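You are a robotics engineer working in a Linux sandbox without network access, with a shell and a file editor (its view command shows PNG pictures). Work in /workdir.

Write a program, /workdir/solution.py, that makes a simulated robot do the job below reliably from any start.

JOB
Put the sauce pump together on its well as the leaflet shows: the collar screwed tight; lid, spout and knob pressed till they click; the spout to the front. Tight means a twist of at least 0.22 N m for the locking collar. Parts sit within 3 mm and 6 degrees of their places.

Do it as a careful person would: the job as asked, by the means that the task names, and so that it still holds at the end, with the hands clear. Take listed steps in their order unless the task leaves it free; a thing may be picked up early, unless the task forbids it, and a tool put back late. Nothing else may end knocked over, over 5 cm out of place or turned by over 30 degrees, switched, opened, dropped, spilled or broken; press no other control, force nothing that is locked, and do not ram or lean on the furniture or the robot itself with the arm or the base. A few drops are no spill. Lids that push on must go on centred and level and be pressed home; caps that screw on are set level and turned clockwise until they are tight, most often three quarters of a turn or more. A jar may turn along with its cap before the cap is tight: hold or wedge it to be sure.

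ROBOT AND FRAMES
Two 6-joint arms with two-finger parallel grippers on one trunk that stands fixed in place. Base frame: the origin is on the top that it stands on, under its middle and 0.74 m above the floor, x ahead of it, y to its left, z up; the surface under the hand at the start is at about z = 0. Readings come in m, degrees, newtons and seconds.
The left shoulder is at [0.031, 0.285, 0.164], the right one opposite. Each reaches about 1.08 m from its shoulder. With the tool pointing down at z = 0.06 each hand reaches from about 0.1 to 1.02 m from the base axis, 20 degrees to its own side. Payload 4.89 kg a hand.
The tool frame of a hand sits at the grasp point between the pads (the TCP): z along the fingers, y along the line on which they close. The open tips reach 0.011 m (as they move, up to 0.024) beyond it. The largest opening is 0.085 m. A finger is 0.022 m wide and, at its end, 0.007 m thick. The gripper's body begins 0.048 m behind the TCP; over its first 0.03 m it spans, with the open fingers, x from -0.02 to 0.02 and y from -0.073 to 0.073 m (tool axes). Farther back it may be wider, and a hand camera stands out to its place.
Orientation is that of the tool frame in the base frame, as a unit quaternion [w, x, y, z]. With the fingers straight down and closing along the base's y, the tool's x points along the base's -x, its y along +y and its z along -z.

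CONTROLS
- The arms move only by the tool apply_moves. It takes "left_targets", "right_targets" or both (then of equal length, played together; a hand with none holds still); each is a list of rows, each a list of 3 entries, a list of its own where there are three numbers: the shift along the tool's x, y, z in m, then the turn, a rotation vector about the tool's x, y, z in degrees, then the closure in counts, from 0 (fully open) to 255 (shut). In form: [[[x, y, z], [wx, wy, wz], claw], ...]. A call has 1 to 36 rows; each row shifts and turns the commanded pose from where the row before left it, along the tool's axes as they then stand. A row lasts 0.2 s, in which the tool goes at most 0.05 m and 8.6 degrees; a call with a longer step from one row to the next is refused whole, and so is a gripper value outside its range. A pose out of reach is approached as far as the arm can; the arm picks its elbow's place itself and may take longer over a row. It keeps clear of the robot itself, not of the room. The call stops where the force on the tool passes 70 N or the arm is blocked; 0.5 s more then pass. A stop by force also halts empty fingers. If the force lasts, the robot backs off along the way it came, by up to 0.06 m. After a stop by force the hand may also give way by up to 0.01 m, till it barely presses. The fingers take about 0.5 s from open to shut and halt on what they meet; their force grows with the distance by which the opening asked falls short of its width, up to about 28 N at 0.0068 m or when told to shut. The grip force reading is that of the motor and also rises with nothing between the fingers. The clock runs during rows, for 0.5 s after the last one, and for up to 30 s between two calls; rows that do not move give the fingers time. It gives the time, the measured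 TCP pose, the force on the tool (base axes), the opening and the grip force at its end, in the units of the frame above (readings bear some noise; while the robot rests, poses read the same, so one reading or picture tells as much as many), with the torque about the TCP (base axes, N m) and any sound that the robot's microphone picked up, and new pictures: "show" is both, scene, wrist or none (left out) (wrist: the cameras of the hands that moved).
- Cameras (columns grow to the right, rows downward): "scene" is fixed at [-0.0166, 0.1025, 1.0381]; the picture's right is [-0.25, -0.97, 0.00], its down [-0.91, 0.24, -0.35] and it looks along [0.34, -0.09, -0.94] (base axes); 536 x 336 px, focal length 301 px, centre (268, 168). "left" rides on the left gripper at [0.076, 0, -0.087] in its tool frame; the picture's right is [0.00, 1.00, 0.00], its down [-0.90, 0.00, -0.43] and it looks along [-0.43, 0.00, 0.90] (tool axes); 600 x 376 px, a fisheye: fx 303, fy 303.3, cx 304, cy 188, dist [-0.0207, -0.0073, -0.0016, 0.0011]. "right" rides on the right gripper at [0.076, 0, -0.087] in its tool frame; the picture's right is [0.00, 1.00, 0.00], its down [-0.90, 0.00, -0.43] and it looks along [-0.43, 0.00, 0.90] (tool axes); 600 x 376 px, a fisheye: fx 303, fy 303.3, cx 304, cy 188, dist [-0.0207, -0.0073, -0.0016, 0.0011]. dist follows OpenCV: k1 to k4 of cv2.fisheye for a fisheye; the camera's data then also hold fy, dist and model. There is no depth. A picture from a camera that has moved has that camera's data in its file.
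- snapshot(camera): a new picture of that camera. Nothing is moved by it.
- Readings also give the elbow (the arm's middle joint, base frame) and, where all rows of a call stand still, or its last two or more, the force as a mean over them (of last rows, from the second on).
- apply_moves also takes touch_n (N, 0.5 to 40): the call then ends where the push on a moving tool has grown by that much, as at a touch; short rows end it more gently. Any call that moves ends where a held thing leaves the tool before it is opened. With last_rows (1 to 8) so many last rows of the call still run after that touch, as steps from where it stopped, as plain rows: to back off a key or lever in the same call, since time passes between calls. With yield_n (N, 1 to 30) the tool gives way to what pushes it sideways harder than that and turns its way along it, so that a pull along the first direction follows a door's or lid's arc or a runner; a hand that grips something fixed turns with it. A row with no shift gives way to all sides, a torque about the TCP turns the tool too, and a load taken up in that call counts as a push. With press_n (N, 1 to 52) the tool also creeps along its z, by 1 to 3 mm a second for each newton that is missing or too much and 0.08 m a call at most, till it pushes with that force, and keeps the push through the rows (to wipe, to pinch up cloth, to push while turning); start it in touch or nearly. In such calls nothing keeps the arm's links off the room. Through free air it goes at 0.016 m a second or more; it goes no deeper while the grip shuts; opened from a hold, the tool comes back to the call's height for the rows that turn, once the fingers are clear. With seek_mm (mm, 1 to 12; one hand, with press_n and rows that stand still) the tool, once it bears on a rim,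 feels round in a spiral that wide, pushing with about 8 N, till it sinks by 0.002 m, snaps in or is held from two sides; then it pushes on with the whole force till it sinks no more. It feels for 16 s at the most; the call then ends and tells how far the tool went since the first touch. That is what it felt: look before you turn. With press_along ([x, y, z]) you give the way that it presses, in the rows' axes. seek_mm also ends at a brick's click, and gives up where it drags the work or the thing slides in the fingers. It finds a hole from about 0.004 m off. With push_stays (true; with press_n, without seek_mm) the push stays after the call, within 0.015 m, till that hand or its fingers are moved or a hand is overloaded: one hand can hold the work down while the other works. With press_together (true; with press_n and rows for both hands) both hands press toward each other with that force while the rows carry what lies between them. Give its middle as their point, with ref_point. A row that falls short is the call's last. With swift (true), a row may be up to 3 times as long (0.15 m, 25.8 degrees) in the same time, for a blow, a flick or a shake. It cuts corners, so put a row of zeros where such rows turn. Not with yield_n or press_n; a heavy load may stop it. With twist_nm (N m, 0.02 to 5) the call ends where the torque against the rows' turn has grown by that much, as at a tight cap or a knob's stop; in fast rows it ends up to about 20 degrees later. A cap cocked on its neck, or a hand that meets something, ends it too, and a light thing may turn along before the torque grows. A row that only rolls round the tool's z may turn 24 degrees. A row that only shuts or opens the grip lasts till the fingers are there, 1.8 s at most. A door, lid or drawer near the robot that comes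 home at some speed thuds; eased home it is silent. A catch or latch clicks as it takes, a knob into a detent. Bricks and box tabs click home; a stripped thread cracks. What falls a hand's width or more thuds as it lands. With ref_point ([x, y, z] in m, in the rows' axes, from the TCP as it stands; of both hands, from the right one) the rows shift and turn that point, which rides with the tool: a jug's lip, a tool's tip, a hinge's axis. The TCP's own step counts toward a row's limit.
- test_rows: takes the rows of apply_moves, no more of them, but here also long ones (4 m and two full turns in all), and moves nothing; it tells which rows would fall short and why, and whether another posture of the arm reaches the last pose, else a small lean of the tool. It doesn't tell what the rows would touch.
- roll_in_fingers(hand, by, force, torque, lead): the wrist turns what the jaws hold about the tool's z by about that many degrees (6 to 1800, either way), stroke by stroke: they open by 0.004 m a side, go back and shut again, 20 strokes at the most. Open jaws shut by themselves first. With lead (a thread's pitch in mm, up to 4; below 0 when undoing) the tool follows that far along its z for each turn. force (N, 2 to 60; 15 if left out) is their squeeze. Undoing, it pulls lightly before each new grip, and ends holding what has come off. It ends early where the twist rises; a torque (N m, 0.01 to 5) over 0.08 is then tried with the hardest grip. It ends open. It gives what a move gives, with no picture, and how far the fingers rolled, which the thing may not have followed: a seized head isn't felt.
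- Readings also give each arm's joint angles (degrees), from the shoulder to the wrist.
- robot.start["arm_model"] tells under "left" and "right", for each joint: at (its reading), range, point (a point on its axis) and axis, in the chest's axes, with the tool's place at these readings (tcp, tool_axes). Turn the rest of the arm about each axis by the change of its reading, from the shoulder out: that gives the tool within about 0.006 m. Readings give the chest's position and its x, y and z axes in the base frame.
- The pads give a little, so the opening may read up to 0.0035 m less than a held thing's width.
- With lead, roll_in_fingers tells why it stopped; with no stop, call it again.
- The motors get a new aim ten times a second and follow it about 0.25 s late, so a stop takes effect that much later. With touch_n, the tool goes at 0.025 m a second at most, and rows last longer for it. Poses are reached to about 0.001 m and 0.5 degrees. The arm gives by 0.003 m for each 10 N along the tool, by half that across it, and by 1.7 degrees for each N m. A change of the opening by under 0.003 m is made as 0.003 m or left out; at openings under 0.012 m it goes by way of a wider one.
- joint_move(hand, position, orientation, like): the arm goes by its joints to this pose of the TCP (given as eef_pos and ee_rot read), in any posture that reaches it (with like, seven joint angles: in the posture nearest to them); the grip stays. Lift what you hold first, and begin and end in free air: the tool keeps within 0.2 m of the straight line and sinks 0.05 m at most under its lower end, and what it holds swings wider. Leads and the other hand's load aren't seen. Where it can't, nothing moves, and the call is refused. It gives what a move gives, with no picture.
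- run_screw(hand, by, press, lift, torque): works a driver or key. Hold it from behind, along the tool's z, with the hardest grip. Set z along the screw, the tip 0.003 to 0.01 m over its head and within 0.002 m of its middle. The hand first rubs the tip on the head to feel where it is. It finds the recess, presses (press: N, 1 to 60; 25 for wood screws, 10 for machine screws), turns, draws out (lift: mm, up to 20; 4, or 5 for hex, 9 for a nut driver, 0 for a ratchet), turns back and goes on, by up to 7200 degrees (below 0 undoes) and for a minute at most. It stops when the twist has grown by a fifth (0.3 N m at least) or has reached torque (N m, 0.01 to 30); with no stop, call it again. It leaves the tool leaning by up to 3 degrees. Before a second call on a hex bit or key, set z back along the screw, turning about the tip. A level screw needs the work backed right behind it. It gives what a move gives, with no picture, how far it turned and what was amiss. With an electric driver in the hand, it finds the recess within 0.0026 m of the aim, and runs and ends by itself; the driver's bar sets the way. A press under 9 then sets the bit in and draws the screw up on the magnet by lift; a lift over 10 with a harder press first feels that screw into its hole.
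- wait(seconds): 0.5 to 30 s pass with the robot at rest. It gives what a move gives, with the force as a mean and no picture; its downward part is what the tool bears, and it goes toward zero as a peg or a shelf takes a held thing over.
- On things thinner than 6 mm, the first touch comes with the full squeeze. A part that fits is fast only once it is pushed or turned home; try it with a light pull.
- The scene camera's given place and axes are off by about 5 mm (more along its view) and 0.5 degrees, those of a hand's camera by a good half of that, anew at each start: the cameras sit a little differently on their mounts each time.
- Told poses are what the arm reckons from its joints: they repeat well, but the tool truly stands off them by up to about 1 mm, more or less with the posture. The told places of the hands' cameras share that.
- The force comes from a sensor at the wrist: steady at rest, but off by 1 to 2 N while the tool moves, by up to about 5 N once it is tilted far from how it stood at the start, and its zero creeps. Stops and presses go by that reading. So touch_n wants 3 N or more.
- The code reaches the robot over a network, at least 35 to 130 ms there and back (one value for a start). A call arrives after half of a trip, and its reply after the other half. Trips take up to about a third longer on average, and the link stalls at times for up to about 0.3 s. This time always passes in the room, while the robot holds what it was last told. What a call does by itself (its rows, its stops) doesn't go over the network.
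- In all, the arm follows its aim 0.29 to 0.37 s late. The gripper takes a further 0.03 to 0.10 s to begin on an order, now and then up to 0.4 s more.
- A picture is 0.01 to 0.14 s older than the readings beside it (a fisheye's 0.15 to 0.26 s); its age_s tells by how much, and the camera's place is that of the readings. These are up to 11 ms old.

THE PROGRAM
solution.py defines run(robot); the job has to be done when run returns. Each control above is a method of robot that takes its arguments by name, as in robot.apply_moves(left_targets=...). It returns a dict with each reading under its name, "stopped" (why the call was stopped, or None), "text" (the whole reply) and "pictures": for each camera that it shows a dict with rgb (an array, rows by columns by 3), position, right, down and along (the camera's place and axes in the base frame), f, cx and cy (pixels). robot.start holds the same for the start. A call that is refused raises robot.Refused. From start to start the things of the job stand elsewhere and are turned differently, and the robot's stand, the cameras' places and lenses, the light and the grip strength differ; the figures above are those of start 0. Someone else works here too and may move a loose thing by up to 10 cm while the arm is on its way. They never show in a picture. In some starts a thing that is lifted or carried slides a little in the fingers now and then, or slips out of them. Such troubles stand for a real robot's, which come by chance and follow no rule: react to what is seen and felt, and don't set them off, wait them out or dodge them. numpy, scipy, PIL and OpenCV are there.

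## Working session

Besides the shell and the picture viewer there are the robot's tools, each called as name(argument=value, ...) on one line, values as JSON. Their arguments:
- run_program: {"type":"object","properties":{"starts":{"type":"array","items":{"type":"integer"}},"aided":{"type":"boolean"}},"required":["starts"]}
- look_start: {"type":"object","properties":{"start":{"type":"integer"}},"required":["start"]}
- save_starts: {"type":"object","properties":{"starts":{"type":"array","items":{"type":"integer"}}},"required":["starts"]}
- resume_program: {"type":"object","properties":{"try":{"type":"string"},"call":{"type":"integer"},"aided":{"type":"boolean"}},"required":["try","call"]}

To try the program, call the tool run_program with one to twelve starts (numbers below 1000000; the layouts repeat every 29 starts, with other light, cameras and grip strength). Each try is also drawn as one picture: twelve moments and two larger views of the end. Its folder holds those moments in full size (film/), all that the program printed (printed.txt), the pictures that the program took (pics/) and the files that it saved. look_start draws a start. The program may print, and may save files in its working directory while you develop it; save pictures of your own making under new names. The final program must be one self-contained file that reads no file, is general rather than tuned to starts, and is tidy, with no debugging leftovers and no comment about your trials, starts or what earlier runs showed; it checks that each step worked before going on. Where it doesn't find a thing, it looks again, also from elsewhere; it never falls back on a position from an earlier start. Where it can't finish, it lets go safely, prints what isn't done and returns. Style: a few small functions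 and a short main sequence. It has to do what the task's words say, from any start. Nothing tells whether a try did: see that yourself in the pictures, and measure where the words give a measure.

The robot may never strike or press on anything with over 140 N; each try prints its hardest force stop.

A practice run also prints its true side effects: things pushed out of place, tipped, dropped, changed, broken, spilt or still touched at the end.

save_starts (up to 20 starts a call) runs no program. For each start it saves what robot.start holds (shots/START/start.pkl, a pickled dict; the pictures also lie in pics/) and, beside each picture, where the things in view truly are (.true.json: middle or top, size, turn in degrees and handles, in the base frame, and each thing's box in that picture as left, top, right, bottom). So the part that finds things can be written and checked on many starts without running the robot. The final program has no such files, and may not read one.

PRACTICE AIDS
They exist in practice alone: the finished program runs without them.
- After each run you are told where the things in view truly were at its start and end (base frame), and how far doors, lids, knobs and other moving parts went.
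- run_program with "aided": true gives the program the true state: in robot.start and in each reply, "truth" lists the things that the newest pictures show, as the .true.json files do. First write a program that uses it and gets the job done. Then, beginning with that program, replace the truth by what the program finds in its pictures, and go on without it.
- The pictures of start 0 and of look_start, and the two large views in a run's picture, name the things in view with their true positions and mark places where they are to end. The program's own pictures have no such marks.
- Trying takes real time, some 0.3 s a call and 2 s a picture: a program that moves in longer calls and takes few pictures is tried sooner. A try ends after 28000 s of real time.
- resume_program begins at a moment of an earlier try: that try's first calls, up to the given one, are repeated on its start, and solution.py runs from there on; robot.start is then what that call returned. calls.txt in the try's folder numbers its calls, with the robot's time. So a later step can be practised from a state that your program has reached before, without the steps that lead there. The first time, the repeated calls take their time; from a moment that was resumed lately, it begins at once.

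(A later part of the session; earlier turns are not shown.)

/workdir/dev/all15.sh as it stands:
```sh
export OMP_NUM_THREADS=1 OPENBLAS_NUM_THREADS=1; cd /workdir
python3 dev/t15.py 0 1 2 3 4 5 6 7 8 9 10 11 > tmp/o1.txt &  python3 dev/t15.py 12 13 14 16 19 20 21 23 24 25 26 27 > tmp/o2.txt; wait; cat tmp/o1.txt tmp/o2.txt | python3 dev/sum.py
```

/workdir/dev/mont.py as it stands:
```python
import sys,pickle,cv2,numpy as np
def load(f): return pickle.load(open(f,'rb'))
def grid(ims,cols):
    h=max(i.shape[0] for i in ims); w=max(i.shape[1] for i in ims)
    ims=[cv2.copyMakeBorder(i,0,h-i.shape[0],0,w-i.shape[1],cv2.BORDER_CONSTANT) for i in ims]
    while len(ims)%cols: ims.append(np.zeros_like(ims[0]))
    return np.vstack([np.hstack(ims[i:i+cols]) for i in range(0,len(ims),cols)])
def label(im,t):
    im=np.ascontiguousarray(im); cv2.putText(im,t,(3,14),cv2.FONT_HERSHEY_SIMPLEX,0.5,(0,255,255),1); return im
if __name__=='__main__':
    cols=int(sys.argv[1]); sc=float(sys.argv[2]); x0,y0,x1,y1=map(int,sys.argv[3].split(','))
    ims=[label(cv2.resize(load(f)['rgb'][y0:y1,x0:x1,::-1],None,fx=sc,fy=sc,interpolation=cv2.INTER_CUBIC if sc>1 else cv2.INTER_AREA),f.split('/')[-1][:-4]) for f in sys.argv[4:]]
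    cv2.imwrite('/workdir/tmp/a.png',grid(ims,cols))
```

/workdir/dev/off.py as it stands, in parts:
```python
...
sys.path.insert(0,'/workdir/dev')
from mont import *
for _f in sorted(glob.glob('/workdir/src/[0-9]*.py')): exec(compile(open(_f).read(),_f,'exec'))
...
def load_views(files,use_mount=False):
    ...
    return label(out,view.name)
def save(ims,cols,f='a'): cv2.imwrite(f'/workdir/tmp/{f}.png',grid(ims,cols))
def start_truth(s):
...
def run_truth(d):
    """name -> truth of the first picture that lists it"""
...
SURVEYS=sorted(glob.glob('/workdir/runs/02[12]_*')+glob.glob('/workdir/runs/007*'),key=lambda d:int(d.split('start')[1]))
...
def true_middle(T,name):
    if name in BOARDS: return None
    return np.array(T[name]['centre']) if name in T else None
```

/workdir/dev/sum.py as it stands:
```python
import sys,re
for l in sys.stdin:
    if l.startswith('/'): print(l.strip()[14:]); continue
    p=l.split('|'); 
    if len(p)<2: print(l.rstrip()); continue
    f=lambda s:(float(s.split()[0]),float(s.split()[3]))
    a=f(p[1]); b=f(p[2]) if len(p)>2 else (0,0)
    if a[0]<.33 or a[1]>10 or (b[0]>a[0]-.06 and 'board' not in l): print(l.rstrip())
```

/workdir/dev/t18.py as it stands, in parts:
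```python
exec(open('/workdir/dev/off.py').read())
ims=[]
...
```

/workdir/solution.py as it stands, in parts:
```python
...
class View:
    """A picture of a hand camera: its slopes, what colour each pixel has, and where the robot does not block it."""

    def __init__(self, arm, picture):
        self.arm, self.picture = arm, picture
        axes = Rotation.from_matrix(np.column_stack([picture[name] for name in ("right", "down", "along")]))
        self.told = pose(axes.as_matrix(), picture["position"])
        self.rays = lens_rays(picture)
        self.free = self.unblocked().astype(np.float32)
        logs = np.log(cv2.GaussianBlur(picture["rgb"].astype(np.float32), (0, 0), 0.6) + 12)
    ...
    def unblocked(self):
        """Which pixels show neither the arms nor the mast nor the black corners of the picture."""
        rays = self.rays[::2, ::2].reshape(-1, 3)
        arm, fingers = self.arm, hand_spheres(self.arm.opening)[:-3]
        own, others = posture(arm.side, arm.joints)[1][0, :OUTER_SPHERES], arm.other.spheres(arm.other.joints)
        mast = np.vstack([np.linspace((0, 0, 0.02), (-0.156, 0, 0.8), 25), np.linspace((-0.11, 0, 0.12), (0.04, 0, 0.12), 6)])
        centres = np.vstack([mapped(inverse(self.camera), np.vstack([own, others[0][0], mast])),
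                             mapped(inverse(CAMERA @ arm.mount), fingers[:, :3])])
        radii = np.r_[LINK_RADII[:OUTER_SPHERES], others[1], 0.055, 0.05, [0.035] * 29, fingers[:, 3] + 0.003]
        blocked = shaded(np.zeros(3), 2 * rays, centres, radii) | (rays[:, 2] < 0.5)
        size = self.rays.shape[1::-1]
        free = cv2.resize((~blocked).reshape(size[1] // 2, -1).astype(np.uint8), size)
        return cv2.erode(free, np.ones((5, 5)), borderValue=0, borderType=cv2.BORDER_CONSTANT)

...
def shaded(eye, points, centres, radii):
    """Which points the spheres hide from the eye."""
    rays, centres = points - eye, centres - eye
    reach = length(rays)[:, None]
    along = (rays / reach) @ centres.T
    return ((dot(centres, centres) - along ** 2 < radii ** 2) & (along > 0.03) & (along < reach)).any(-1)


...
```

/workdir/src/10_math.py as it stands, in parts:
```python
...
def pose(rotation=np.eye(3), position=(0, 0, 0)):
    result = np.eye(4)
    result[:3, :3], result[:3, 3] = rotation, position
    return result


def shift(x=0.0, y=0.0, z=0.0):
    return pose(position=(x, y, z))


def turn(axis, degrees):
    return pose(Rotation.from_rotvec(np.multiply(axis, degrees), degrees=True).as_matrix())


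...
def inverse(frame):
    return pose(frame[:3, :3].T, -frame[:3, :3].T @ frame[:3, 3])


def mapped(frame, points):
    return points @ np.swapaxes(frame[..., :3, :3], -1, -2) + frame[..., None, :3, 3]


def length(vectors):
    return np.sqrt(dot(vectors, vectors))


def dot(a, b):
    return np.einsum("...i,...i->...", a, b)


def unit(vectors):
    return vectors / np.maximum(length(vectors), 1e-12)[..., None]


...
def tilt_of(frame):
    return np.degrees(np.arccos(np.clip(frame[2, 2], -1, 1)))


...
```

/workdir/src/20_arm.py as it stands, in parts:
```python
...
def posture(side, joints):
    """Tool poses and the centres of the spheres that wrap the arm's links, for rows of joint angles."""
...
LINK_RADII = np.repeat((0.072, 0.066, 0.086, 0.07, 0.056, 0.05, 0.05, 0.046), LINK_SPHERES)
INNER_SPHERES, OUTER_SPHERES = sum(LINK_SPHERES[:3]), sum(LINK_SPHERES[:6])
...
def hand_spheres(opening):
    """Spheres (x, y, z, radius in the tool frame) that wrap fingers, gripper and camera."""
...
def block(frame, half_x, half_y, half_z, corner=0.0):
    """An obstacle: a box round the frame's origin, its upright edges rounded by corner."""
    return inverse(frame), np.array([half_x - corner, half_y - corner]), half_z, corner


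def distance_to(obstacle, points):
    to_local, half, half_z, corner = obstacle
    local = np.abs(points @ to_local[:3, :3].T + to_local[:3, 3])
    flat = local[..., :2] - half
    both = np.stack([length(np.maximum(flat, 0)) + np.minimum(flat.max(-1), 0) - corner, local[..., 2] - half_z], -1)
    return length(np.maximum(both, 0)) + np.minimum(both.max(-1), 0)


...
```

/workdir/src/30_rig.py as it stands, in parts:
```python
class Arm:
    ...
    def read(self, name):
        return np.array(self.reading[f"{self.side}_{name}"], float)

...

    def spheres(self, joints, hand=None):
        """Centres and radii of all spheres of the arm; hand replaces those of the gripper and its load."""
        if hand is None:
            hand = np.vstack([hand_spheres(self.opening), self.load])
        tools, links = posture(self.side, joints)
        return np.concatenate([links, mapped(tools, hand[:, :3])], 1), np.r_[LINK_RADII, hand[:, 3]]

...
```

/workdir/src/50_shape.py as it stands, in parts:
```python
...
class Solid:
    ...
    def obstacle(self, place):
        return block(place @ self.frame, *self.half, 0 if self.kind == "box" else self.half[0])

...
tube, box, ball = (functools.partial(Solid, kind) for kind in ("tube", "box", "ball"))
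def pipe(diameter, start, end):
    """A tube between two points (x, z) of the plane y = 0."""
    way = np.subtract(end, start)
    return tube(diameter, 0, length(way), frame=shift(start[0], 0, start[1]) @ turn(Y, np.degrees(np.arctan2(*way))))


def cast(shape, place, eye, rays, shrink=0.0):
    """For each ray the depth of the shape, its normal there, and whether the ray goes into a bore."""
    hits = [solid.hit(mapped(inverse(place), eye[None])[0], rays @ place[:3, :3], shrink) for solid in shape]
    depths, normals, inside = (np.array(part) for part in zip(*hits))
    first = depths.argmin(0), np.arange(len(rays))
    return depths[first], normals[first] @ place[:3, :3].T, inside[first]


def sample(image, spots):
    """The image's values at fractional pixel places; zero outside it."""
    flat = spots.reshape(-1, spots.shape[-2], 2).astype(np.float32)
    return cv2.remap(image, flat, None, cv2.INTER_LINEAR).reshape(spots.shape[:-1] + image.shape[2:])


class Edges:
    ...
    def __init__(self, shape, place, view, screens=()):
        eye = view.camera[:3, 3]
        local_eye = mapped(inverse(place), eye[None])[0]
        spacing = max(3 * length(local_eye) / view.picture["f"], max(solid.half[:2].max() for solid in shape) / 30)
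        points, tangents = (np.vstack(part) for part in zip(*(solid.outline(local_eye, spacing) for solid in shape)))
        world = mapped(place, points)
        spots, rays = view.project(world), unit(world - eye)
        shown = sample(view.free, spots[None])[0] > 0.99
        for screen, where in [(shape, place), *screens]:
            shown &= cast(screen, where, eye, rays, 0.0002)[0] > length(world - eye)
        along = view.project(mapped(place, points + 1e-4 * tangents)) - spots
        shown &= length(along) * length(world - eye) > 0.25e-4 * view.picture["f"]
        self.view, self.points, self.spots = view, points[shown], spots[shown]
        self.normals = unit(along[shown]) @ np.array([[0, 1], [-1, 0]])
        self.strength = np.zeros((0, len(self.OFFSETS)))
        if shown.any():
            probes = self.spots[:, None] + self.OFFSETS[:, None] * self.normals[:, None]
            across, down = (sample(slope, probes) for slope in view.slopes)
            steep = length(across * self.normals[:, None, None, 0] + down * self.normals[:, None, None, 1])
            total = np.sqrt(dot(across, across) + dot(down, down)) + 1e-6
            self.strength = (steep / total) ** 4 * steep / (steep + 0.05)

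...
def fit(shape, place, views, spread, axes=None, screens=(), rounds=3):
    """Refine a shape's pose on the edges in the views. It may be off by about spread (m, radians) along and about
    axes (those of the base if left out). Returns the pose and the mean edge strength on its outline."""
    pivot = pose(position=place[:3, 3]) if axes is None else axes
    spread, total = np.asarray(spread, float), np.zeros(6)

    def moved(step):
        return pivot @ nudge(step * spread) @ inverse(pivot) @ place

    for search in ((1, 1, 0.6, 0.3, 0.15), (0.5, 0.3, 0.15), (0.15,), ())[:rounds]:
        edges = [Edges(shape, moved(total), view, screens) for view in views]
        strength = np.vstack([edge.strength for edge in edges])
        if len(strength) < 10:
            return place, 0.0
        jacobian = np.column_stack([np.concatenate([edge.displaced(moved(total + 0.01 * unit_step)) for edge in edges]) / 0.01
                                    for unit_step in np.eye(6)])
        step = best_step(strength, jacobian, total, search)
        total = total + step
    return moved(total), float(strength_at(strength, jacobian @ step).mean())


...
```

View /workdir/tmp/a.png

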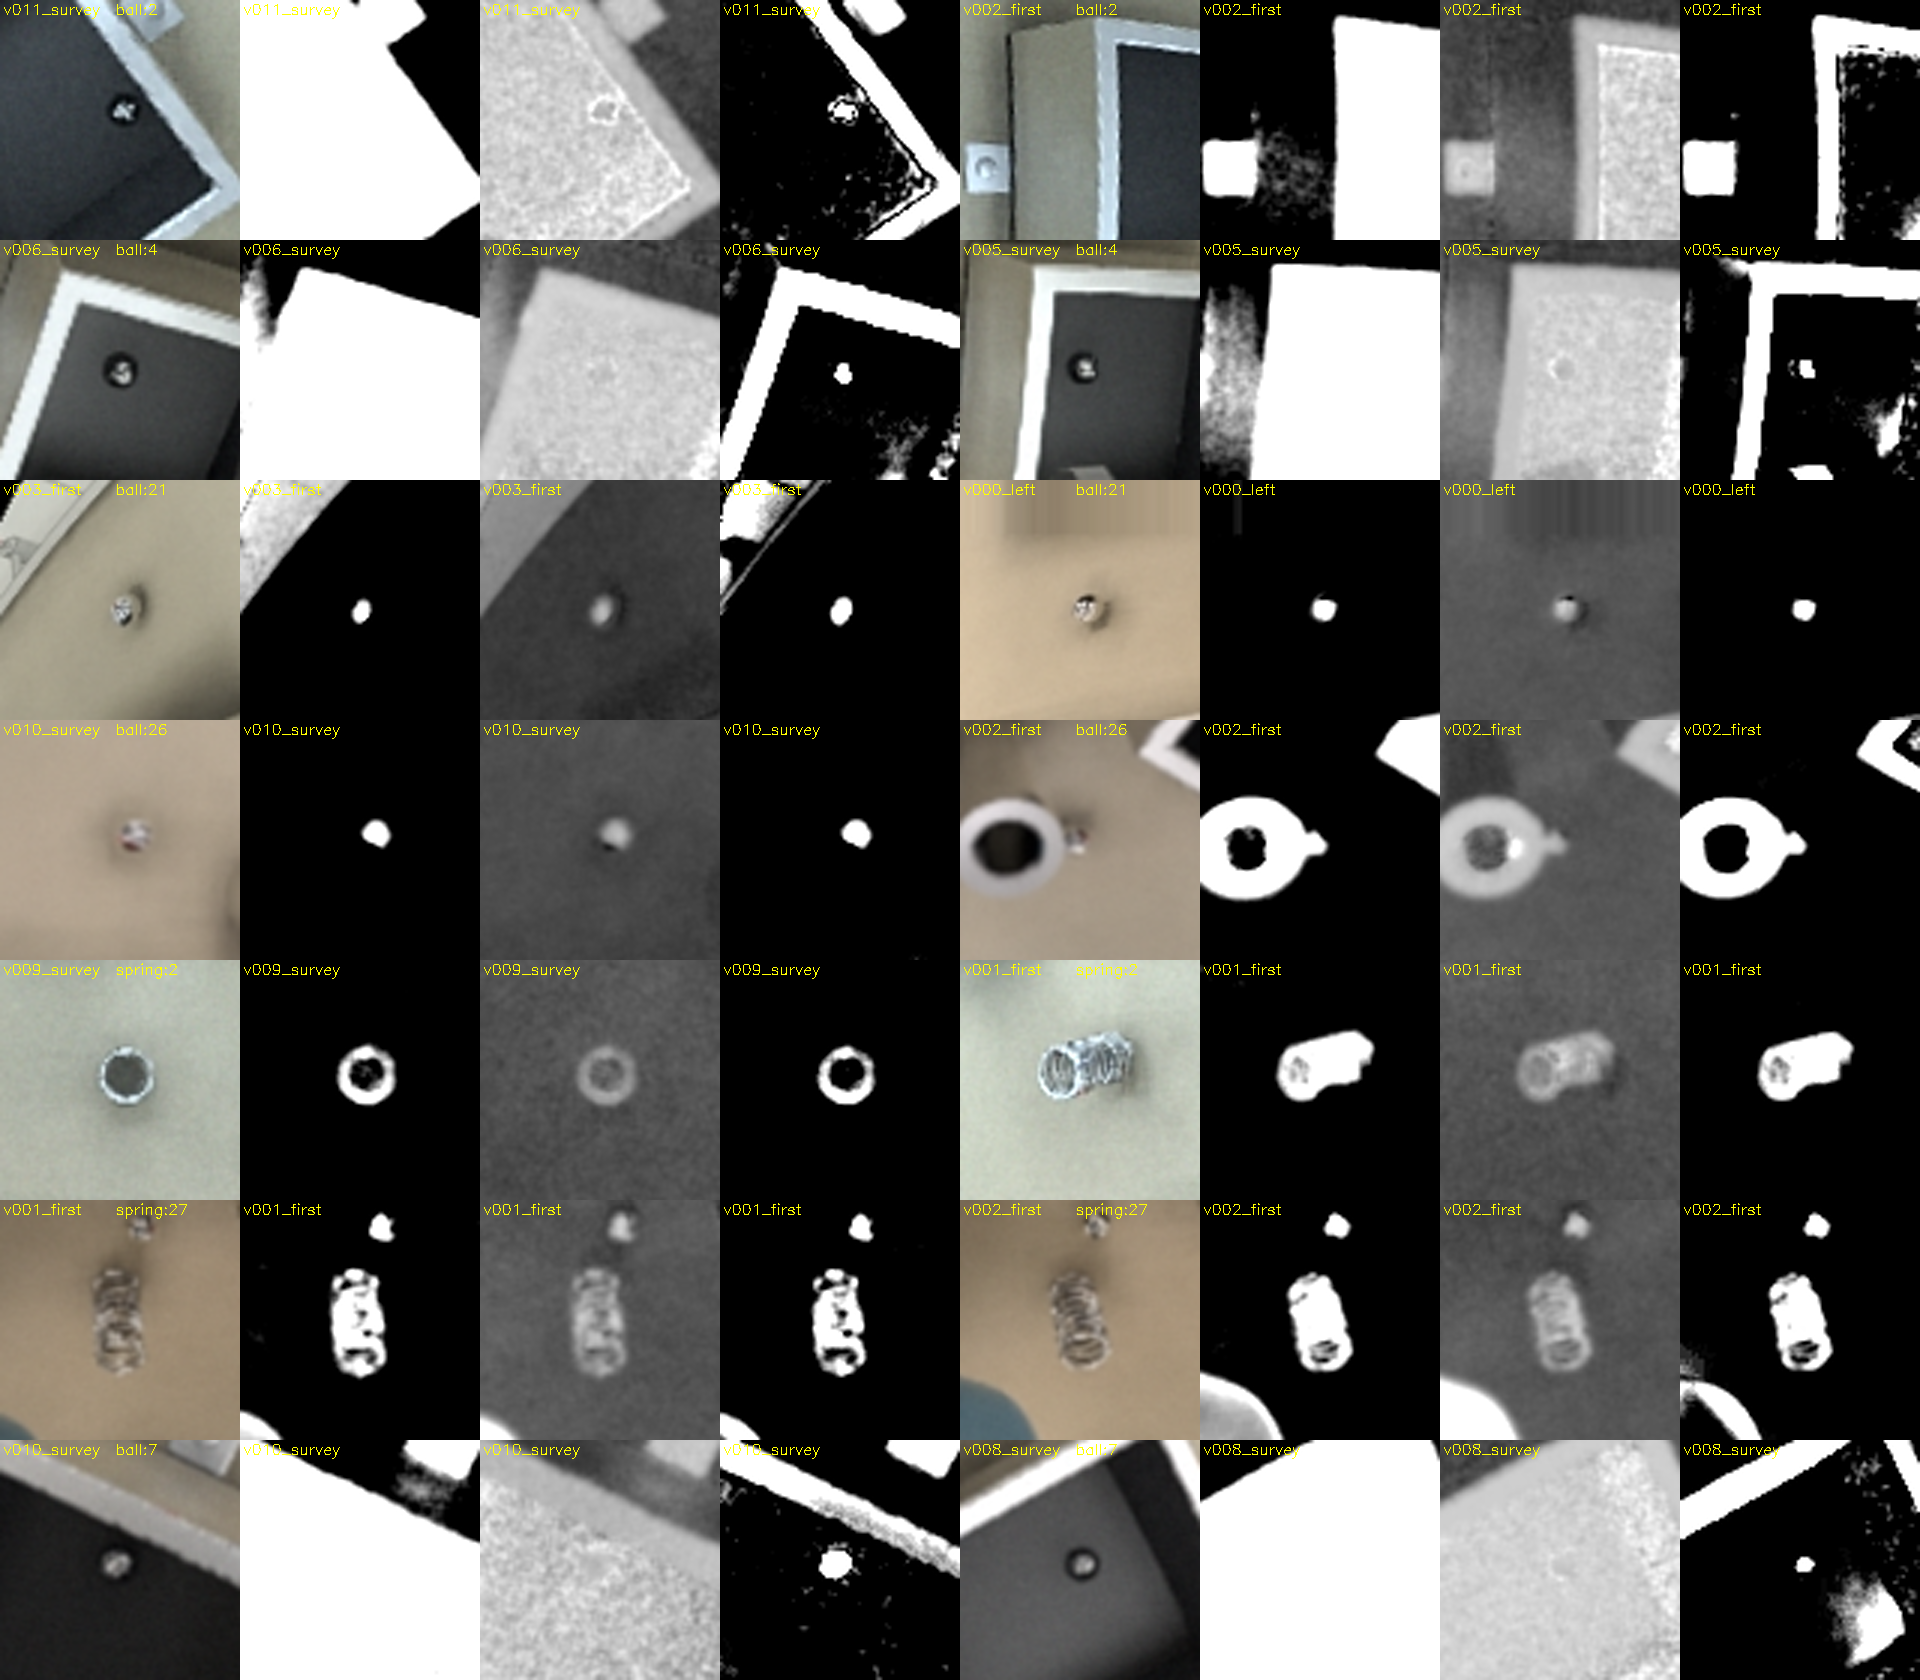

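```bash
cd /workdir && cat > src/40_view.py <<'E'


# ---------------------------------------------------------------- pictures

CAMERA = shift(0.076, 0, -0.087) @ turn(Y, -25.5) @ turn(Z, 90)


class View:
    """A picture of a hand camera: its slopes, what colour each pixel has, and where the robot does not block it."""

    def __init__(self, arm, picture):
        self.arm, self.picture = arm, picture
        axes = Rotation.from_matrix(np.column_stack([picture[name] for name in ("right", "down", "along")]))
        self.told = pose(axes.as_matrix(), picture["position"])
        self.rays = lens_rays(picture)
        self.free = self.unblocked()
        light, warm, cool = tones(picture["rgb"], self.free > 0)
        self.colours = colour_maps(light, warm, cool)
        blend = np.dstack([np.exp(0.6 * light), np.clip(warm, -0.5, 0.5), 1.5 * np.clip(cool, -0.4, 0.5)]).astype(np.float32)
        self.slopes = [cv2.Scharr(blend, -1, *order, scale=1 / 32) for order in ((1, 0), (0, 1))]

    def unblocked(self):
        """Which pixels show neither the arms nor the mast nor the black corners of the picture."""
        rays = self.rays.reshape(-1, 3)
        arm, fingers = self.arm, hand_spheres(self.arm.opening)[:-3]
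        own, others = posture(arm.side, arm.joints)[1][0, :OUTER_SPHERES], arm.other.spheres(arm.other.joints, load=False)
        mast = np.vstack([np.linspace((0, 0, 0.02), (-0.156, 0, 0.8), 25), np.linspace((-0.11, 0, 0.12), (0.04, 0, 0.12), 6)])
        centres = np.vstack([mapped(inverse(self.camera), np.vstack([own, others[0][0], mast])),
                             mapped(inverse(CAMERA @ arm.mount), fingers[:, :3])])
        radii = np.r_[LINK_RADII[:OUTER_SPHERES], others[1], 0.055, 0.05, [0.035] * 29, fingers[:, 3] + 0.002].clip(0, 0.072)
        blocked = shaded(np.zeros(3), 2 * rays, centres, radii) | (rays[:, 2] < 0.5)
        free = cv2.resize((~blocked).reshape(self.rays.shape[:2]).astype(np.uint8), self.picture["rgb"].shape[1::-1])
        return cv2.erode(free, np.ones((5, 5)), borderValue=0, borderType=cv2.BORDER_CONSTANT)

    @property
    def camera(self):
        return self.told @ self.arm.mount

    def project(self, points):
        """Where points lie in the picture (column, row)."""
        lens, local = self.picture, mapped(inverse(self.camera), points)
        radius = np.maximum(length(local[..., :2]), 1e-9)
        angle = np.arctan2(radius, local[..., 2])
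        bent = angle * np.polyval([*lens["dist"][::-1], 1], np.minimum(angle, 1.5) ** 2)
        return local[..., :2] * (bent / radius)[..., None] * (lens["f"], lens["fy"]) + (lens["cx"], lens["cy"])

    def show(self, colour, points, usable):
        """How much (0 to 1) of the colour is seen at the points, and the weight that this view of them deserves."""
        columns, rows = np.clip(self.project(points) + 0.5, 0, np.subtract(usable.shape[::-1], 1)).astype(int).T
        away = points - self.camera[:3, 3]
        return self.colours[colour][rows, columns] / 255, usable[rows, columns] * np.minimum(0.1 / dot(away, away), 2)


def lens_rays(lens):
    """The unit ray of every second pixel of a fisheye, in the camera's frame."""
    rows, columns = np.indices(lens["rgb"].shape[:2])[:, ::2, ::2] + 0.5
    flat = np.dstack([(columns - lens["cx"]) / lens["f"], (rows - lens["cy"]) / lens["fy"]])
    angles = np.linspace(0, 1.5, 500)
    angle = np.interp(length(flat), angles * np.polyval([*lens["dist"][::-1], 1], angles ** 2), angles)
    return np.dstack([unit(flat) * np.sin(angle)[..., None], np.cos(angle)]).astype(np.float32)


def tones(rgb, free):
    """Lightness, redness and blueness of each pixel, measured from those of the table's beige."""
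    logs = np.log(cv2.GaussianBlur(rgb.astype(np.float32), (0, 0), 0.6) + 12)
    light, warm, cool = logs.mean(-1), logs[..., 0] - logs[..., 1], logs[..., 2] - logs[..., :2].mean(-1)
    table = free & (light > 4) & (cool > -0.45) & (np.abs(warm - 0.06) < 0.15)
    table = table & (np.abs(cool - np.percentile(cool[table], 8) - 0.02) < 0.04) if table.any() else light > 0
    return [part - np.median(part[table]) for part in (light, warm, cool)]


def colour_maps(light, warm, cool):
    """How surely (0 to 255) each pixel has each colour. Inside the dark well only what glints counts as grey."""
    def ramp(values, zero, one):
        return np.clip((values - zero) / (one - zero), 0, 1)

    def background(values, span):
        return (cv2.medianBlur((255 * ramp(values, -span, span)).astype(np.uint8), 41) / 127.5 - 1) * span

    blue, red, backdrop = ramp(cool, 0.35, 0.55), ramp(warm, 0.3, 0.6), background(light, 3)
    grey = ramp(cool, 0.03, 0.09) * (1 - cv2.dilate(blue, np.ones((3, 3)))) * (1 - red)
    dull = ramp(backdrop, -0.3, -0.5) * ramp(background(cool, 0.5), 0.04, 0.1) * ramp(light - backdrop, 0.3, 0.12)
    maps = {"blue": blue, "red": red, "yellow": ramp(cool, -0.15, -0.4) * (1 - red), "grey": grey * (1 - dull),
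            "dark": grey * ramp(light, -0.1, -0.4), "beige": ramp(np.abs(cool), 0.06, 0.04) * ramp(np.abs(warm), 0.08, 0.05)}
    return {name: (255 * part).astype(np.uint8) for name, part in maps.items()}


def shaded(eye, points, centres, radii):
    """Which points the spheres hide from the eye."""
    rays, centres = points - eye, centres - eye
    reach = length(rays)[:, None]
    along = (rays / reach) @ centres.T
    return ((dot(centres, centres) - along ** 2 < radii ** 2) & (along > 0.03) & (along < reach)).any(-1)
E
python3 - <<'E'
s=open('/workdir/src/30_rig.py').read()
s=s.replace('''    def spheres(self, joints, hand=None):
        """Centres and radii of all spheres of the arm; hand replaces those of the gripper and its load."""
        if hand is None:
            hand = np.vstack([hand_spheres(self.opening), self.load])
''','''    def spheres(self, joints, hand=None, load=True):
        """Centres and radii of all spheres of the arm; hand replaces those of the gripper and its load."""
        if hand is None:
            hand = np.vstack([hand_spheres(self.opening), self.load]) if load else hand_spheres(self.opening)
''')
open('/workdir/src/30_rig.py','w').write(s)
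s=open('/workdir/src/50_shape.py').read()
s=s.replace("sample(view.free, spots[None])[0] > 0.99","sample(view.free, spots[None])[0] > 0")
open('/workdir/src/50_shape.py','w').write(s)
E
cat > src/60_parts.py <<'E'


# ---------------------------------------------------------------- the things of the job (origin: middle of the foot)

class Kind:
    """What a thing looks like. leans: how it may rest besides upright; repeat: the turn after which it looks the same."""

    def __init__(self, colour, shape, leans=(), repeat=0):
        self.mirrors, self.colour = colour == "metal", "grey" if colour == "metal" else colour
        self.shape, self.repeat = shape, repeat
        self.points = np.vstack([solid.hull() for solid in shape])
        self.middle = (self.points.min(0) + self.points.max(0)) / 2
        self.size = np.ptp(self.points, axis=0).max()
        self.rests = [np.eye(4)] + [shift(z=-mapped(lean, self.points)[:, 2].min()) @ lean for lean in leans]

    def centre(self, place):
        return mapped(place, self.middle[None])[0]


KINDS = {
    "well": Kind("metal", [box(0.13, 0.008, 0.098, 0.1105), box(0.13, 0, 0.008), box((0.023, 0.174), 0, 0.002)], repeat=180),
    "leaflet": Kind("grey", [box((0.002, 0.42), 0, 0.299, frame=shift(-0.0958, 0, 0.0046) @ turn(Y, 30)),
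                             box((0.193, 0.42), 0, 0.004)], repeat=360),
    "board": Kind("blue", [box((0.245, 0.07), 0, 0.008)], repeat=180),
    "other board": Kind("blue", [box((0.245, 0.07), 0, 0.008)], repeat=180),
    "lid": Kind("metal", [tube(0.044, 0.011, 0.033, 0.034), box(0.13, 0.0085, 0.011), box(0.108, 0, 0.0085)], repeat=90),
    "knob": Kind("red", [tube(0.0375, 0.0125, 0.0235), tube(0.024, 0, 0.0125)], [turn(Y, 96), turn(Y, 62), turn(Y, 180)]),
    "ring": Kind("yellow", [tube(0.0255, 0, 0.015, 0.014)], [turn(Y, 90)]),
    "collar": Kind("dark", [tube(0.0515, 0, 0.025, 0.0145)]),
    "spout": Kind("metal", [tube(0.028, 0, 0.034), tube(0.009, 0.034, 0.043), pipe(0.0085, (0.012, 0.0245), (0.084, 0.0243)),
                            pipe(0.0085, (0.084, 0.0243), (0.097, 0.0056))], [turn(Y, 6) @ turn(X, a) for a in (90, -90)], 360),
    "barrel": Kind("metal", [tube(0.0415, 0.085, 0.095, 0.027), tube(0.0315, 0, 0.085)], [turn(Y, 86.6)]),
    "plunger": Kind("metal", [tube(0.0135, 0.011, 0.105), tube(0.0245, 0, 0.011)], [turn(Y, 93.3)]),
    "spring": Kind("grey", [tube(0.022, 0, 0.05, 0.018)], [turn(Y, 90)]),
    "ball": Kind("metal", [ball(0.016, 0, 0.016)]),
}
BOARDS = ("board", "other board")
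WELL_INSIDE, WELL_RIM, STEP_UP = 0.055, 0.098, 0.008
WELL_WALLS = [box((0.01, 0.13), 0, WELL_RIM, frame=turn(Z, yaw) @ shift(0.06)) for yaw in range(0, 360, 90)]
BOARD_PEGS = [tube(size, 0, 0.022, frame=shift(x * way)) for size, x in ((0.04, 0.09), (0.018, 0.03)) for way in (1, -1)]
E
cat > src/65_find.py <<'E'


# ---------------------------------------------------------------- finding things

def grid(low, high, cell):
    """Points (rows, columns, 3) that cover a rectangle of the plane z = 0."""
    return np.dstack(np.meshgrid(*(np.arange(a, b, cell) for a, b in zip(low[:2], high[:2])), [0.0]))


def template(kind, rest):
    """Points on the top of a resting thing, and as many round it."""
    corners, cell, margin = mapped(rest, kind.points), max(0.001, kind.size / 80), max(0.008, kind.size / 9)
    points = grid(corners.min(0) - margin, corners.max(0) + margin, cell)
    rays = unit(points.reshape(-1, 3) - 20 * Z)
    depth, normals, in_bore = cast(kind.shape, rest, 20 * Z, rays)
    top = (np.isfinite(depth) & ~in_bore & (normals[:, 2] > 0.45)).reshape(points.shape[:2])
    apart, nearest = distance_transform_edt(~top, cell, return_indices=True)
    points[..., 2] = 20 + (depth * rays[:, 2]).reshape(top.shape)[tuple(nearest)]
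    rng = np.random.default_rng(0)
    return rng.choice(points[top], 60), rng.choice(points[(apart > 0.35 * margin) & (apart < margin)], 60)


def evidence(scenes, colour, points):
    """How surely (0 to 1) the scenes (views with their usable pixels) show that colour at the points."""
    amounts, weights = np.transpose([view.show(colour, points, usable) for view, usable in scenes], (1, 0, 2))
    return (amounts * weights).sum(0) / (weights.sum(0) + 0.25)


def template_match(scenes, colour, points, places, cell):
    """For each of the places, how much more of the colour is seen on a template than round it."""
    cells = np.round(mapped(places, np.vstack(points)) / cell).astype(int)
    _, first, back = np.unique(cells @ (1, 2 ** 14, 2 ** 28), return_index=True, return_inverse=True)
    return evidence(scenes, colour, cells.reshape(-1, 3)[first] * cell)[back].reshape(len(places), 2, -1).mean(-1) @ (1, -0.7)


def silhouette_match(scenes, kind, place):
    """How well (up to 1) the thing's colour fills its outline in the views, and ends there. Upright metal mirrors the table."""
    rng, margin, sums = np.random.default_rng(0), max(0.008, kind.size / 12), np.array([[0.05, 0.25], [0.1, 0.25]])
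    cloud = np.vstack([mapped(place @ solid.frame, rng.uniform(-1, 1, (500, 3)) * (solid.half + grow))
                       for solid in kind.shape for grow in (0, margin)])
    for view, usable in scenes:
        amounts, weights = view.show(kind.colour, cloud, usable)
        if weights.any():
            eye = view.camera[:3, 3]
            rays = unit(cloud - eye)
            depth, normals, in_bore = cast(kind.shape, place, eye, rays, 0.0005)
            mirrors_table = kind.mirrors & (rays[:, 2] - 2 * dot(rays, normals) * normals[:, 2] < 0.15)
            inside = np.isfinite(depth) & ~in_bore & ~mirrors_table
            around = np.isinf(cast(kind.shape, place, eye, rays, -0.25 * margin)[0])
            for total, region in zip(sums, (inside, around)):
                total += np.array([amounts @ (weights * region), weights @ region]) / max(region.sum(), 30)
    return max(sums[:, 0] / sums[:, 1] @ (1, -1), 0)


def paint(image, view, points, value):
    """Fill the part of the image that the points span."""
    points = points[unit(points - view.camera[:3, 3]) @ view.camera[:3, 2] > 0.2]
    if len(points) > 2:
        hull = cv2.convexHull(view.project(points).astype(np.int32))
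        cv2.polylines(cv2.fillConvexPoly(image, hull, value), [hull], True, 0, 5)
    return image


def usable_pixels(view, table, others, in_well):
    """Where a view shows the table's top (or the inside of the well), or something there besides the other things."""
    if in_well:
        mouth = box(2 * WELL_INSIDE - 0.004, WELL_RIM, WELL_RIM).hull()
        usable = paint(0 * view.free, view, mapped(others["well"], mouth), 1) & view.free
    else:
        eye, rays = view.camera[:3, 3], view.rays @ view.camera[:3, :3].T
        ground = eye[:2] - eye[2] * rays[..., :2] / np.minimum(rays[..., 2:], -1e-3)
        usable = cv2.resize(((ground > table[0]) & (ground < table[1])).all(-1).astype(np.uint8), view.free.shape[::-1]) & view.free
    for name, place in others.items():
        if not in_well or (name != "well" and inside_well(KINDS[name].centre(place), others)):
            for solid in KINDS[name].shape:
                paint(usable, view, mapped(place, solid.hull(0.002)), 0)
    return usable


def inside_well(points, places):
    if "well" not in places:
        return np.zeros(np.shape(points)[:-1], bool)
    return distance_to(block(places["well"], WELL_INSIDE, WELL_INSIDE, WELL_RIM - 0.01), points) < 0


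def height_under(points, places):
    """The height of the table, board or well's floor under each of the points."""
    raised = inside_well(points * (1, 1, 0), places)
    for name in set(BOARDS) & set(places):
        raised |= distance_to(KINDS[name].shape[0].obstacle(places[name]), points * (1, 1, 0)) < 0.001
    return STEP_UP * raised


def proposals(kind, scenes, ground, cell):
    """The poses of a thing over some points of the ground that its colour suggests."""
    found = []
    for rest in kind.rests:
        inside, around = template(kind, rest)
        anchor = inside[(length(inside[:, None] - around).min(-1) - 0.2 * length(inside - inside.mean(0))).argmax()]
        merit = evidence(scenes, kind.colour, ground + anchor[2] * Z)
        seeds = ground[np.argsort(-merit)[:min(700, (merit > 0.2).sum())]]
        span = kind.repeat or (1 if tilt_of(rest) % 180 < 1 else 360)
        turns = [turn(Z, yaw) @ shift(*-anchor[:2]) for yaw in np.arange(-span / 2, span / 2, np.clip(0.9 / kind.size, 7.5, 30))]
        if len(seeds):
            trials = (np.array([shift(*seed) for seed in seeds])[:, None] @ turns).reshape(-1, 4, 4)
            match = template_match(scenes, kind.colour, (inside, around), trials, cell / 2)
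            for _ in range(3):
                best = trials[match.argmax()]
                found.append((match.max(), best @ rest))
                match[length(mapped(trials, inside[:8]) - mapped(best, inside[:8])).mean(-1) < max(0.008, kind.size / 6)] = 0
    least = max([0.1] + [0.4 * match for match, _ in found])
    return [place for match, place in found if match > least]


def nearest_views(scenes, kind, place, count=4):
    """The views that show most of a thing."""
    shown = [view.show(kind.colour, mapped(place, kind.points), usable)[1].mean() for view, usable in scenes]
    return [scenes[index][0] for index in np.argsort(shown)[::-1][:count] if shown[index] > 0.2 * max(shown)]


def search(name, views, table, places, area, may_lean=False):
    """The pose of a thing within area that the views bear out best, and how well (0 to 1), given the other things."""
    kind, best = KINDS[name], (None, 0.0)
    cell = max(0.003, kind.size / 22)
    ground = grid(*area, cell).reshape(-1, 3)
    if name not in ("well", "leaflet", *BOARDS):
        ground[:, 2] = height_under(ground, places)
    others = {other: place for other, place in places.items() if other != name and (name in BOARDS or other not in BOARDS)}
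    screens = [(WELL_WALLS, others["well"])] if "well" in others else []
    for in_well in (False, True) if kind.size < 2 * WELL_INSIDE else (False,):
        zone = ground[inside_well(ground, others) == in_well]
        if not len(zone):
            continue
        scenes = [(view, usable_pixels(view, table, others, in_well)) for view in views]
        for guess in proposals(kind, scenes, zone, cell):
            off, upright = max(0.004, kind.size / 30), 1 if tilt_of(guess) < 1 or name == "spout" else 0.93
            spreads = [((off, off, 0.001, 0.003, 0.003, 0.07), 1), ((off, off, 0.004, 0.2, 0.2, 0.1), 0.92)]
            for spread, odds in spreads[:1 + may_lean]:
                place, sharpness = fit(kind.shape, guess, nearest_views(scenes, kind, guess), spread,
                                       pose(position=kind.centre(guess)), screens)
                score = upright * odds * np.sqrt(sharpness * silhouette_match(scenes, kind, place))
                best = max(best, (place, score), key=lambda result: result[1])
                LOG.append((score, place, sharpness))
    return best


LOG = []
E
python3 - <<'E'
s=open('/workdir/src/50_shape.py').read()
s=s.replace('''        strength = np.vstack([edge.strength for edge in edges])
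        if len(strength) < 10:
            return place, 0.0
''','''        if sum(len(edge.points) for edge in edges) < 10:
            return place, 0.0
        strength = np.vstack([edge.strength for edge in edges])
''')
open('/workdir/src/50_shape.py','w').write(s)
s=open('/workdir/dev/off.py').read()
s=s.replace("from mont import *","from mont import load,label\nfrom mont import grid as tile").replace("grid(ims,cols)","tile(ims,cols)")
open('/workdir/dev/off.py','w').write(s)
E
cat > dev/t15.py <<'E'
exec(open('/workdir/dev/off.py').read())
want=sys.argv[1:]
for d in SURVEYS:
    if want and d.split('start')[1] not in want: continue
    T=run_truth(d); V=load_views(sorted(glob.glob(d+'/v*.pkl')))
    cells=grid((-.2,-1.1),(.9,1.1),.02).reshape(-1,3)
    ok=cells[evidence([(v,v.free) for v in V],'beige',cells)>.6]
    table=np.percentile(ok[:,:2],(.5,99.5),axis=0); print(d,len(V),table.ravel())
    P={}
    for n in KINDS:
        LOG.clear(); t=time.time(); best=search(n,V,table,P,table); t=time.time()-t
        tm=true_middle(T,n); s=''; seen=[]
        for sc,p,e in sorted(LOG,key=lambda r:-r[0]):
            if len(seen)>1 or any(length(mapped(p,KINDS[n].points)-q).mean()<.008 or (n not in("spout","leaflet") and abs(p[2,2]-z)<.1 and length(mapped(p,KINDS[n].points).mean(0)-q.mean(0))<.008) for q,z in seen): continue
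            seen.append((mapped(p,KINDS[n].points),p[2,2]))
            err=1000*length(KINDS[n].centre(p)-tm) if tm is not None else -1
            s+=f' | {sc:.2f} ({sc*sc/max(e,1e-6):.2f},{e:.2f}) err {err:.0f} t{tilt_of(p):.0f}'
        print(f'  {n:11s} {t:.1f}s',s)
        if best[1]>.25: P[n]=best[0]
    pickle.dump((P,table),open('/workdir/tmp/found%s.pkl'%d.split('start')[1],'wb'))
E
bash dev/all15.sh; head -14 tmp/o1.txt
```

```text
007_start0 10 [-0.06 -0.74  0.72  0.72]
  well        0.7s  | 0.16 (0.25,0.11) err -1 t0 | 0.15 (0.22,0.10) err -1 t0
  leaflet     0.8s  | 0.32 (0.45,0.22) err 42 t0 | 0.27 (0.39,0.18) err 93 t0
  ball        0.3s  | 0.21 (0.34,0.13) err 377 t0 | 0.15 (0.23,0.10) err 354 t0
021_start1 13 [-0.06   -0.5859  0.72    0.88  ]
  well        0.9s  | 0.21 (0.40,0.11) err -1 t0 | 0.18 (0.28,0.11) err -1 t0
021_start2 13 [-0.0781 -0.74    0.72    0.74  ]
  well        0.8s  | 0.23 (0.30,0.17) err -1 t0 | 0.13 (0.17,0.09) err -1 t0
  leaflet     0.9s  | 0.34 (0.55,0.21) err 15 t0 | 0.30 (0.46,0.19) err 77 t0
  knob        1.4s  | 0.55 (0.60,0.51) err 5 t0 | 0.53 (0.59,0.47) err 2 t180
  plunger     1.4s  | 0.32 (0.32,0.33) err 8 t0 | 0.23 (0.32,0.17) err 302 t93
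  spring      1.0s  | 0.21 (0.36,0.13) err 442 t0 | 0.16 (0.20,0.12) err 460 t90
  ball        0.4s  | 0.33 (0.58,0.19) err 284 t0 | 0.18 (0.34,0.10) err 323 t0
007_start3 11 [-0.06 -0.5   0.72  0.82]
  leaflet     0.7s  | 0.32 (0.46,0.22) err 48 t0 | 0.26 (0.34,0.20) err 140 t0
021_start4 13 [-0.06 -0.78  0.72  0.68]
  well        0.7s  | 0.29 (0.32,0.26) err -1 t0 | 0.13 (0.11,0.15) err -1 t0
  leaflet     0.7s  | 0.33 (0.54,0.20) err 61 t0 | 0.17 (0.35,0.09) err 97 t0
  ball        0.5s  | 0.31 (0.38,0.26) err 75 t0 | 0.23 (0.31,0.17) err 409 t0
021_start5 13 [-0.12 -0.68  0.68  0.78]
  well        0.8s  | 0.09 (0.08,0.11) err -1 t0 | 0.09 (0.06,0.13) err -1 t0
  ball        0.4s  | 0.20 (0.27,0.15) err 266 t0 | 0.20 (0.39,0.10) err 252 t0
021_start6 13 [-0.06 -0.6   0.72  0.88]
  well        0.9s  | 0.16 (0.19,0.14) err -1 t0 | 0.08 (0.05,0.14) err -1 t0
  ball        0.4s  | 0.41 (0.68,0.25) err 3 t0 | 0.36 (0.48,0.27) err 59 t0
021_start7 13 [-0.08 -0.5   0.72  1.  ]
  well        0.8s  | 0.17 (0.28,0.11) err -1 t0 | 0.14 (0.16,0.11) err -1 t0
  leaflet     1.0s  | 0.23 (0.50,0.11) err 19 t0 | 0.11 (0.10,0.11) err 130 t0
  plunger     1.2s  | 0.30 (0.38,0.24) err 371 t93 | 0.28 (0.34,0.22) err 551 t93
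  spring      0.9s  | 0.18 (0.20,0.17) err 317 t90 | 0.13 (0.15,0.12) err 332 t0
  ball        0.4s  | 0.18 (0.30,0.10) err 200 t0 | 0.11 (0.11,0.11) err 243 t0
021_start8 13 [-0.06 -0.58  0.72  0.88]
  well        0.8s  | 0.21 (0.30,0.15) err -1 t0 | 0.15 (0.20,0.12) err -1 t0
  leaflet     0.9s  | 0.35 (0.50,0.24) err 7 t0 | 0.30 (0.43,0.21) err 66 t0
  spout       3.6s  | 0.30 (0.32,0.27) err 8 t90 | 0.17 (0.21,0.13) err 565 t0
  spring      1.0s  | 0.18 (0.14,0.24) err 288 t0 | 0.16 (0.15,0.18) err 306 t90
  ball        0.4s  | 0.32 (0.46,0.22) err 85 t0 | 0.30 (0.43,0.20) err 118 t0
021_start9 13 [-0.06 -0.58  0.72  0.88]
  well        0.9s  | 0.17 (0.21,0.13) err -1 t0 | 0.15 (0.20,0.11) err -1 t0
021_start10 13 [-0.12 -0.64  0.68  0.84]
  well        0.9s  | 0.14 (0.20,0.10) err -1 t0 | 0.09 (0.08,0.10) err -1 t0
  ring        0.6s  | 0.43 (0.45,0.41) err 2 t0 | 0.42 (0.48,0.37) err 5 t90
  spout       3.7s  | 0.39 (0.60,0.25) err 11 t0 | 0.39 (0.51,0.29) err 4 t90
  ball        0.4s  | 0.25 (0.41,0.16) err 113 t0 | 0.18 (0.18,0.18) err 234 t0
021_start11 13 [-0.12 -0.7   0.68  0.78]
  well        1.0s  | 0.12 (0.12,0.13) err -1 t0 | 0.11 (0.10,0.12) err -1 t0
  leaflet     1.1s  | 0.30 (0.38,0.23) err 48 t0 | 0.27 (0.34,0.21) err 81 t0
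021_start12 13 [-0.06 -0.78  0.72  0.68]
  well        0.8s  | 0.28 (0.42,0.18) err -1 t0 | 0.23 (0.29,0.18) err -1 t0
  lid         0.7s  | 0.58 (0.70,0.48) err 4 t0 | 0.53 (0.69,0.40) err 6 t0
  collar      0.5s  | 0.47 (0.58,0.37) err 5 t0 | 0.42 (0.45,0.39) err 6 t0
  ball        0.5s  | 0.25 (0.44,0.14) err 92 t0 | 0.18 (0.29,0.12) err 392 t0
021_start13 13 [-0.06 -0.78  0.72  0.7 ]
  well        0.9s  | 0.20 (0.32,0.12) err -1 t0 | 0.18 (0.29,0.11) err -1 t0
  ball        0.4s  | 0.24 (0.58,0.10) err 203 t0 | 0.24 (0.40,0.14) err 233 t0
022_start14 13 [-0.06 -0.68  0.72  0.78]
022_start16 8 [-0.12 -0.94  0.66  0.54]
  well        0.6s  | 0.23 (0.35,0.15) err -1 t0 | 0.19 (0.23,0.16) err -1 t0
  ball        0.2s  | 0.34 (0.40,0.29) err 222 t0 | 0.32 (0.44,0.24) err 219 t0
022_start19 13 [-0.08 -0.68  0.72  0.78]
  well        0.8s  | 0.21 (0.38,0.12) err -1 t0 | 0.18 (0.27,0.11) err -1 t0
  knob        1.3s  | 0.63 (0.74,0.54) err 10 t0 | 0.62 (0.68,0.57) err 9 t62
  plunger     1.3s  | 0.18 (0.24,0.14) err 538 t93 | 0.17 (0.23,0.13) err 541 t93
  spring      1.0s  | 0.21 (0.33,0.14) err 261 t90 | 0.16 (0.27,0.09) err 276 t90
  ball        0.4s  | 0.36 (0.46,0.28) err 206 t0 | 0.34 (0.46,0.25) err 208 t0
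022_start20 7 [-0.08 -0.48  0.72  0.88]
  well        0.7s  | 0.18 (0.26,0.12) err -1 t0 | 0.08 (0.05,0.12) err -1 t0
  leaflet     0.5s  | 0.32 (0.44,0.24) err 26 t0 | 0.24 (0.23,0.25) err 213 t0
  collar      0.2s  | 0.30 (0.39,0.23) err 402 t0 | 0.22 (0.24,0.20) err 415 t0
  spout       2.7s  | 0.36 (0.51,0.26) err 103 t0 | 0.36 (0.57,0.23) err 52 t0
  plunger     1.1s  | 0.39 (0.49,0.32) err 431 t93 | 0.38 (0.47,0.31) err 429 t93
  ball        0.2s  | 0.36 (0.59,0.22) err 315 t0 | 0.35 (0.37,0.33) err 245 t0
022_start21 13 [-0.06 -0.74  0.72  0.74]
  well        0.9s  | 0.17 (0.23,0.13) err -1 t0 | 0.16 (0.18,0.15) err -1 t0
  knob        1.4s  | 0.56 (0.65,0.48) err 7 t0 | 0.54 (0.68,0.44) err 3 t180
  ball        0.4s  | 0.36 (0.42,0.31) err 175 t0 | 0.33 (0.36,0.29) err 164 t0
022_start23 2 [ 0.16 -0.88  0.66  0.16]
  well        0.5s  | 0.25 (0.30,0.20) err -1 t0 | 0.03 (0.01,0.11) err -1 t0
  leaflet     0.3s  | 0.16 (0.17,0.15) err 96 t0 | 0.11 (0.08,0.14) err 125 t0
  spout       2.1s  | 0.32 (0.28,0.37) err 522 t0 | 0.30 (0.28,0.32) err 514 t90
  barrel      0.7s  | 0.22 (0.28,0.17) err 305 t87 | 0.22 (0.25,0.18) err 304 t87
  plunger     0.7s  | 0.37 (0.37,0.37) err 228 t0 | 0.28 (0.29,0.27) err 209 t93
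  spring      0.4s  | 0.22 (0.22,0.22) err 470 t90 | 0.19 (0.20,0.19) err 270 t90
  ball        0.1s  | 0.20 (0.28,0.14) err 84 t0 | 0.18 (0.27,0.13) err 82 t0
007_start24 11 [-0.12 -0.6   0.68  0.88]
  well        0.8s  | 0.19 (0.27,0.13) err -1 t0 | 0.18 (0.29,0.12) err -1 t0
  leaflet     0.8s  | 0.16 (0.31,0.09) err 59 t0 | 0.14 (0.26,0.08) err 91 t0
  barrel      1.2s  | 0.43 (0.59,0.30) err 7 t87 | 0.41 (0.59,0.28) err 6 t87
  plunger     1.1s  | 0.29 (0.38,0.22) err 478 t93 | 0.27 (0.36,0.20) err 437 t93
  ball        0.3s  | 0.26 (0.41,0.16) err 382 t0 | 0.23 (0.42,0.13) err 307 t0
022_start25 13 [-0.06 -0.6   0.72  0.88]
  well        0.9s  | 0.21 (0.25,0.18) err -1 t0 | 0.14 (0.16,0.11) err -1 t0
  leaflet     0.9s  | 0.34 (0.50,0.23) err 43 t0 | 0.33 (0.44,0.25) err 47 t0
  spring      0.9s  | 0.34 (0.45,0.26) err 90 t90 | 0.21 (0.33,0.13) err 97 t90
  ball        0.4s  | 0.37 (0.50,0.28) err 378 t0 | 0.15 (0.23,0.10) err 405 t0
022_start26 13 [-0.08 -0.58  0.72  0.88]
  well        0.8s  | 0.17 (0.28,0.10) err -1 t0 | 0.06 (0.03,0.12) err -1 t0
  leaflet     0.9s  | 0.29 (0.42,0.20) err 35 t0 | 0.28 (0.40,0.20) err 106 t0
  plunger     1.2s  | 0.25 (0.36,0.18) err 137 t0 | 0.23 (0.40,0.13) err 137 t0
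  spring      1.0s  | 0.21 (0.32,0.14) err 60 t0 | 0.19 (0.26,0.13) err 50 t90
  ball        0.4s  | 0.40 (0.63,0.26) err 325 t0 | 0.30 (0.49,0.18) err 389 t0
022_start27 10 [-0.06 -0.58  0.72  0.86]
  well        0.8s  | 0.22 (0.36,0.13) err -1 t0 | 0.19 (0.27,0.14) err -1 t0
/workdir/runs/007_start0 10 [-0.06 -0.74  0.72  0.72]
  well        0.7s  | 0.16 (0.25,0.11) err -1 t0 | 0.15 (0.22,0.10) err -1 t0
  leaflet     0.8s  | 0.32 (0.45,0.22) err 42 t0 | 0.27 (0.39,0.18) err 93 t0
  board       0.3s  | 0.72 (0.80,0.65) err -1 t0 | 0.69 (0.76,0.62) err -1 t0
  other board 0.3s  | 0.69 (0.76,0.62) err -1 t0 | 0.54 (0.60,0.49) err -1 t0
  lid         0.6s  | 0.58 (0.76,0.45) err 3 t0
  knob        1.1s  | 0.76 (0.82,0.70) err 3 t0 | 0.58 (0.71,0.47) err 1 t180
  ring        0.5s  | 0.67 (0.75,0.61) err 4 t0 | 0.44 (0.48,0.41) err 11 t90
  collar      0.3s  | 0.54 (0.64,0.46) err 4 t0
  spout       3.6s  | 0.52 (0.74,0.36) err 3 t90 | 0.34 (0.41,0.28) err 303 t0
  barrel      1.2s  | 0.52 (0.78,0.34) err 4 t0 | 0.17 (0.36,0.08) err 616 t87
  plunger     1.1s  | 0.38 (0.42,0.34) err 4 t0 | 0.30 (0.39,0.23) err 442 t93
  spring      0.9s  | 0.39 (0.46,0.33) err 3 t0 | 0.30 (0.39,0.23) err 172 t90
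  ball        0.3s  | 0.21 (0.34,0.13) err 377 t0 | 0.15 (0.23,0.10) err 354 t0
```

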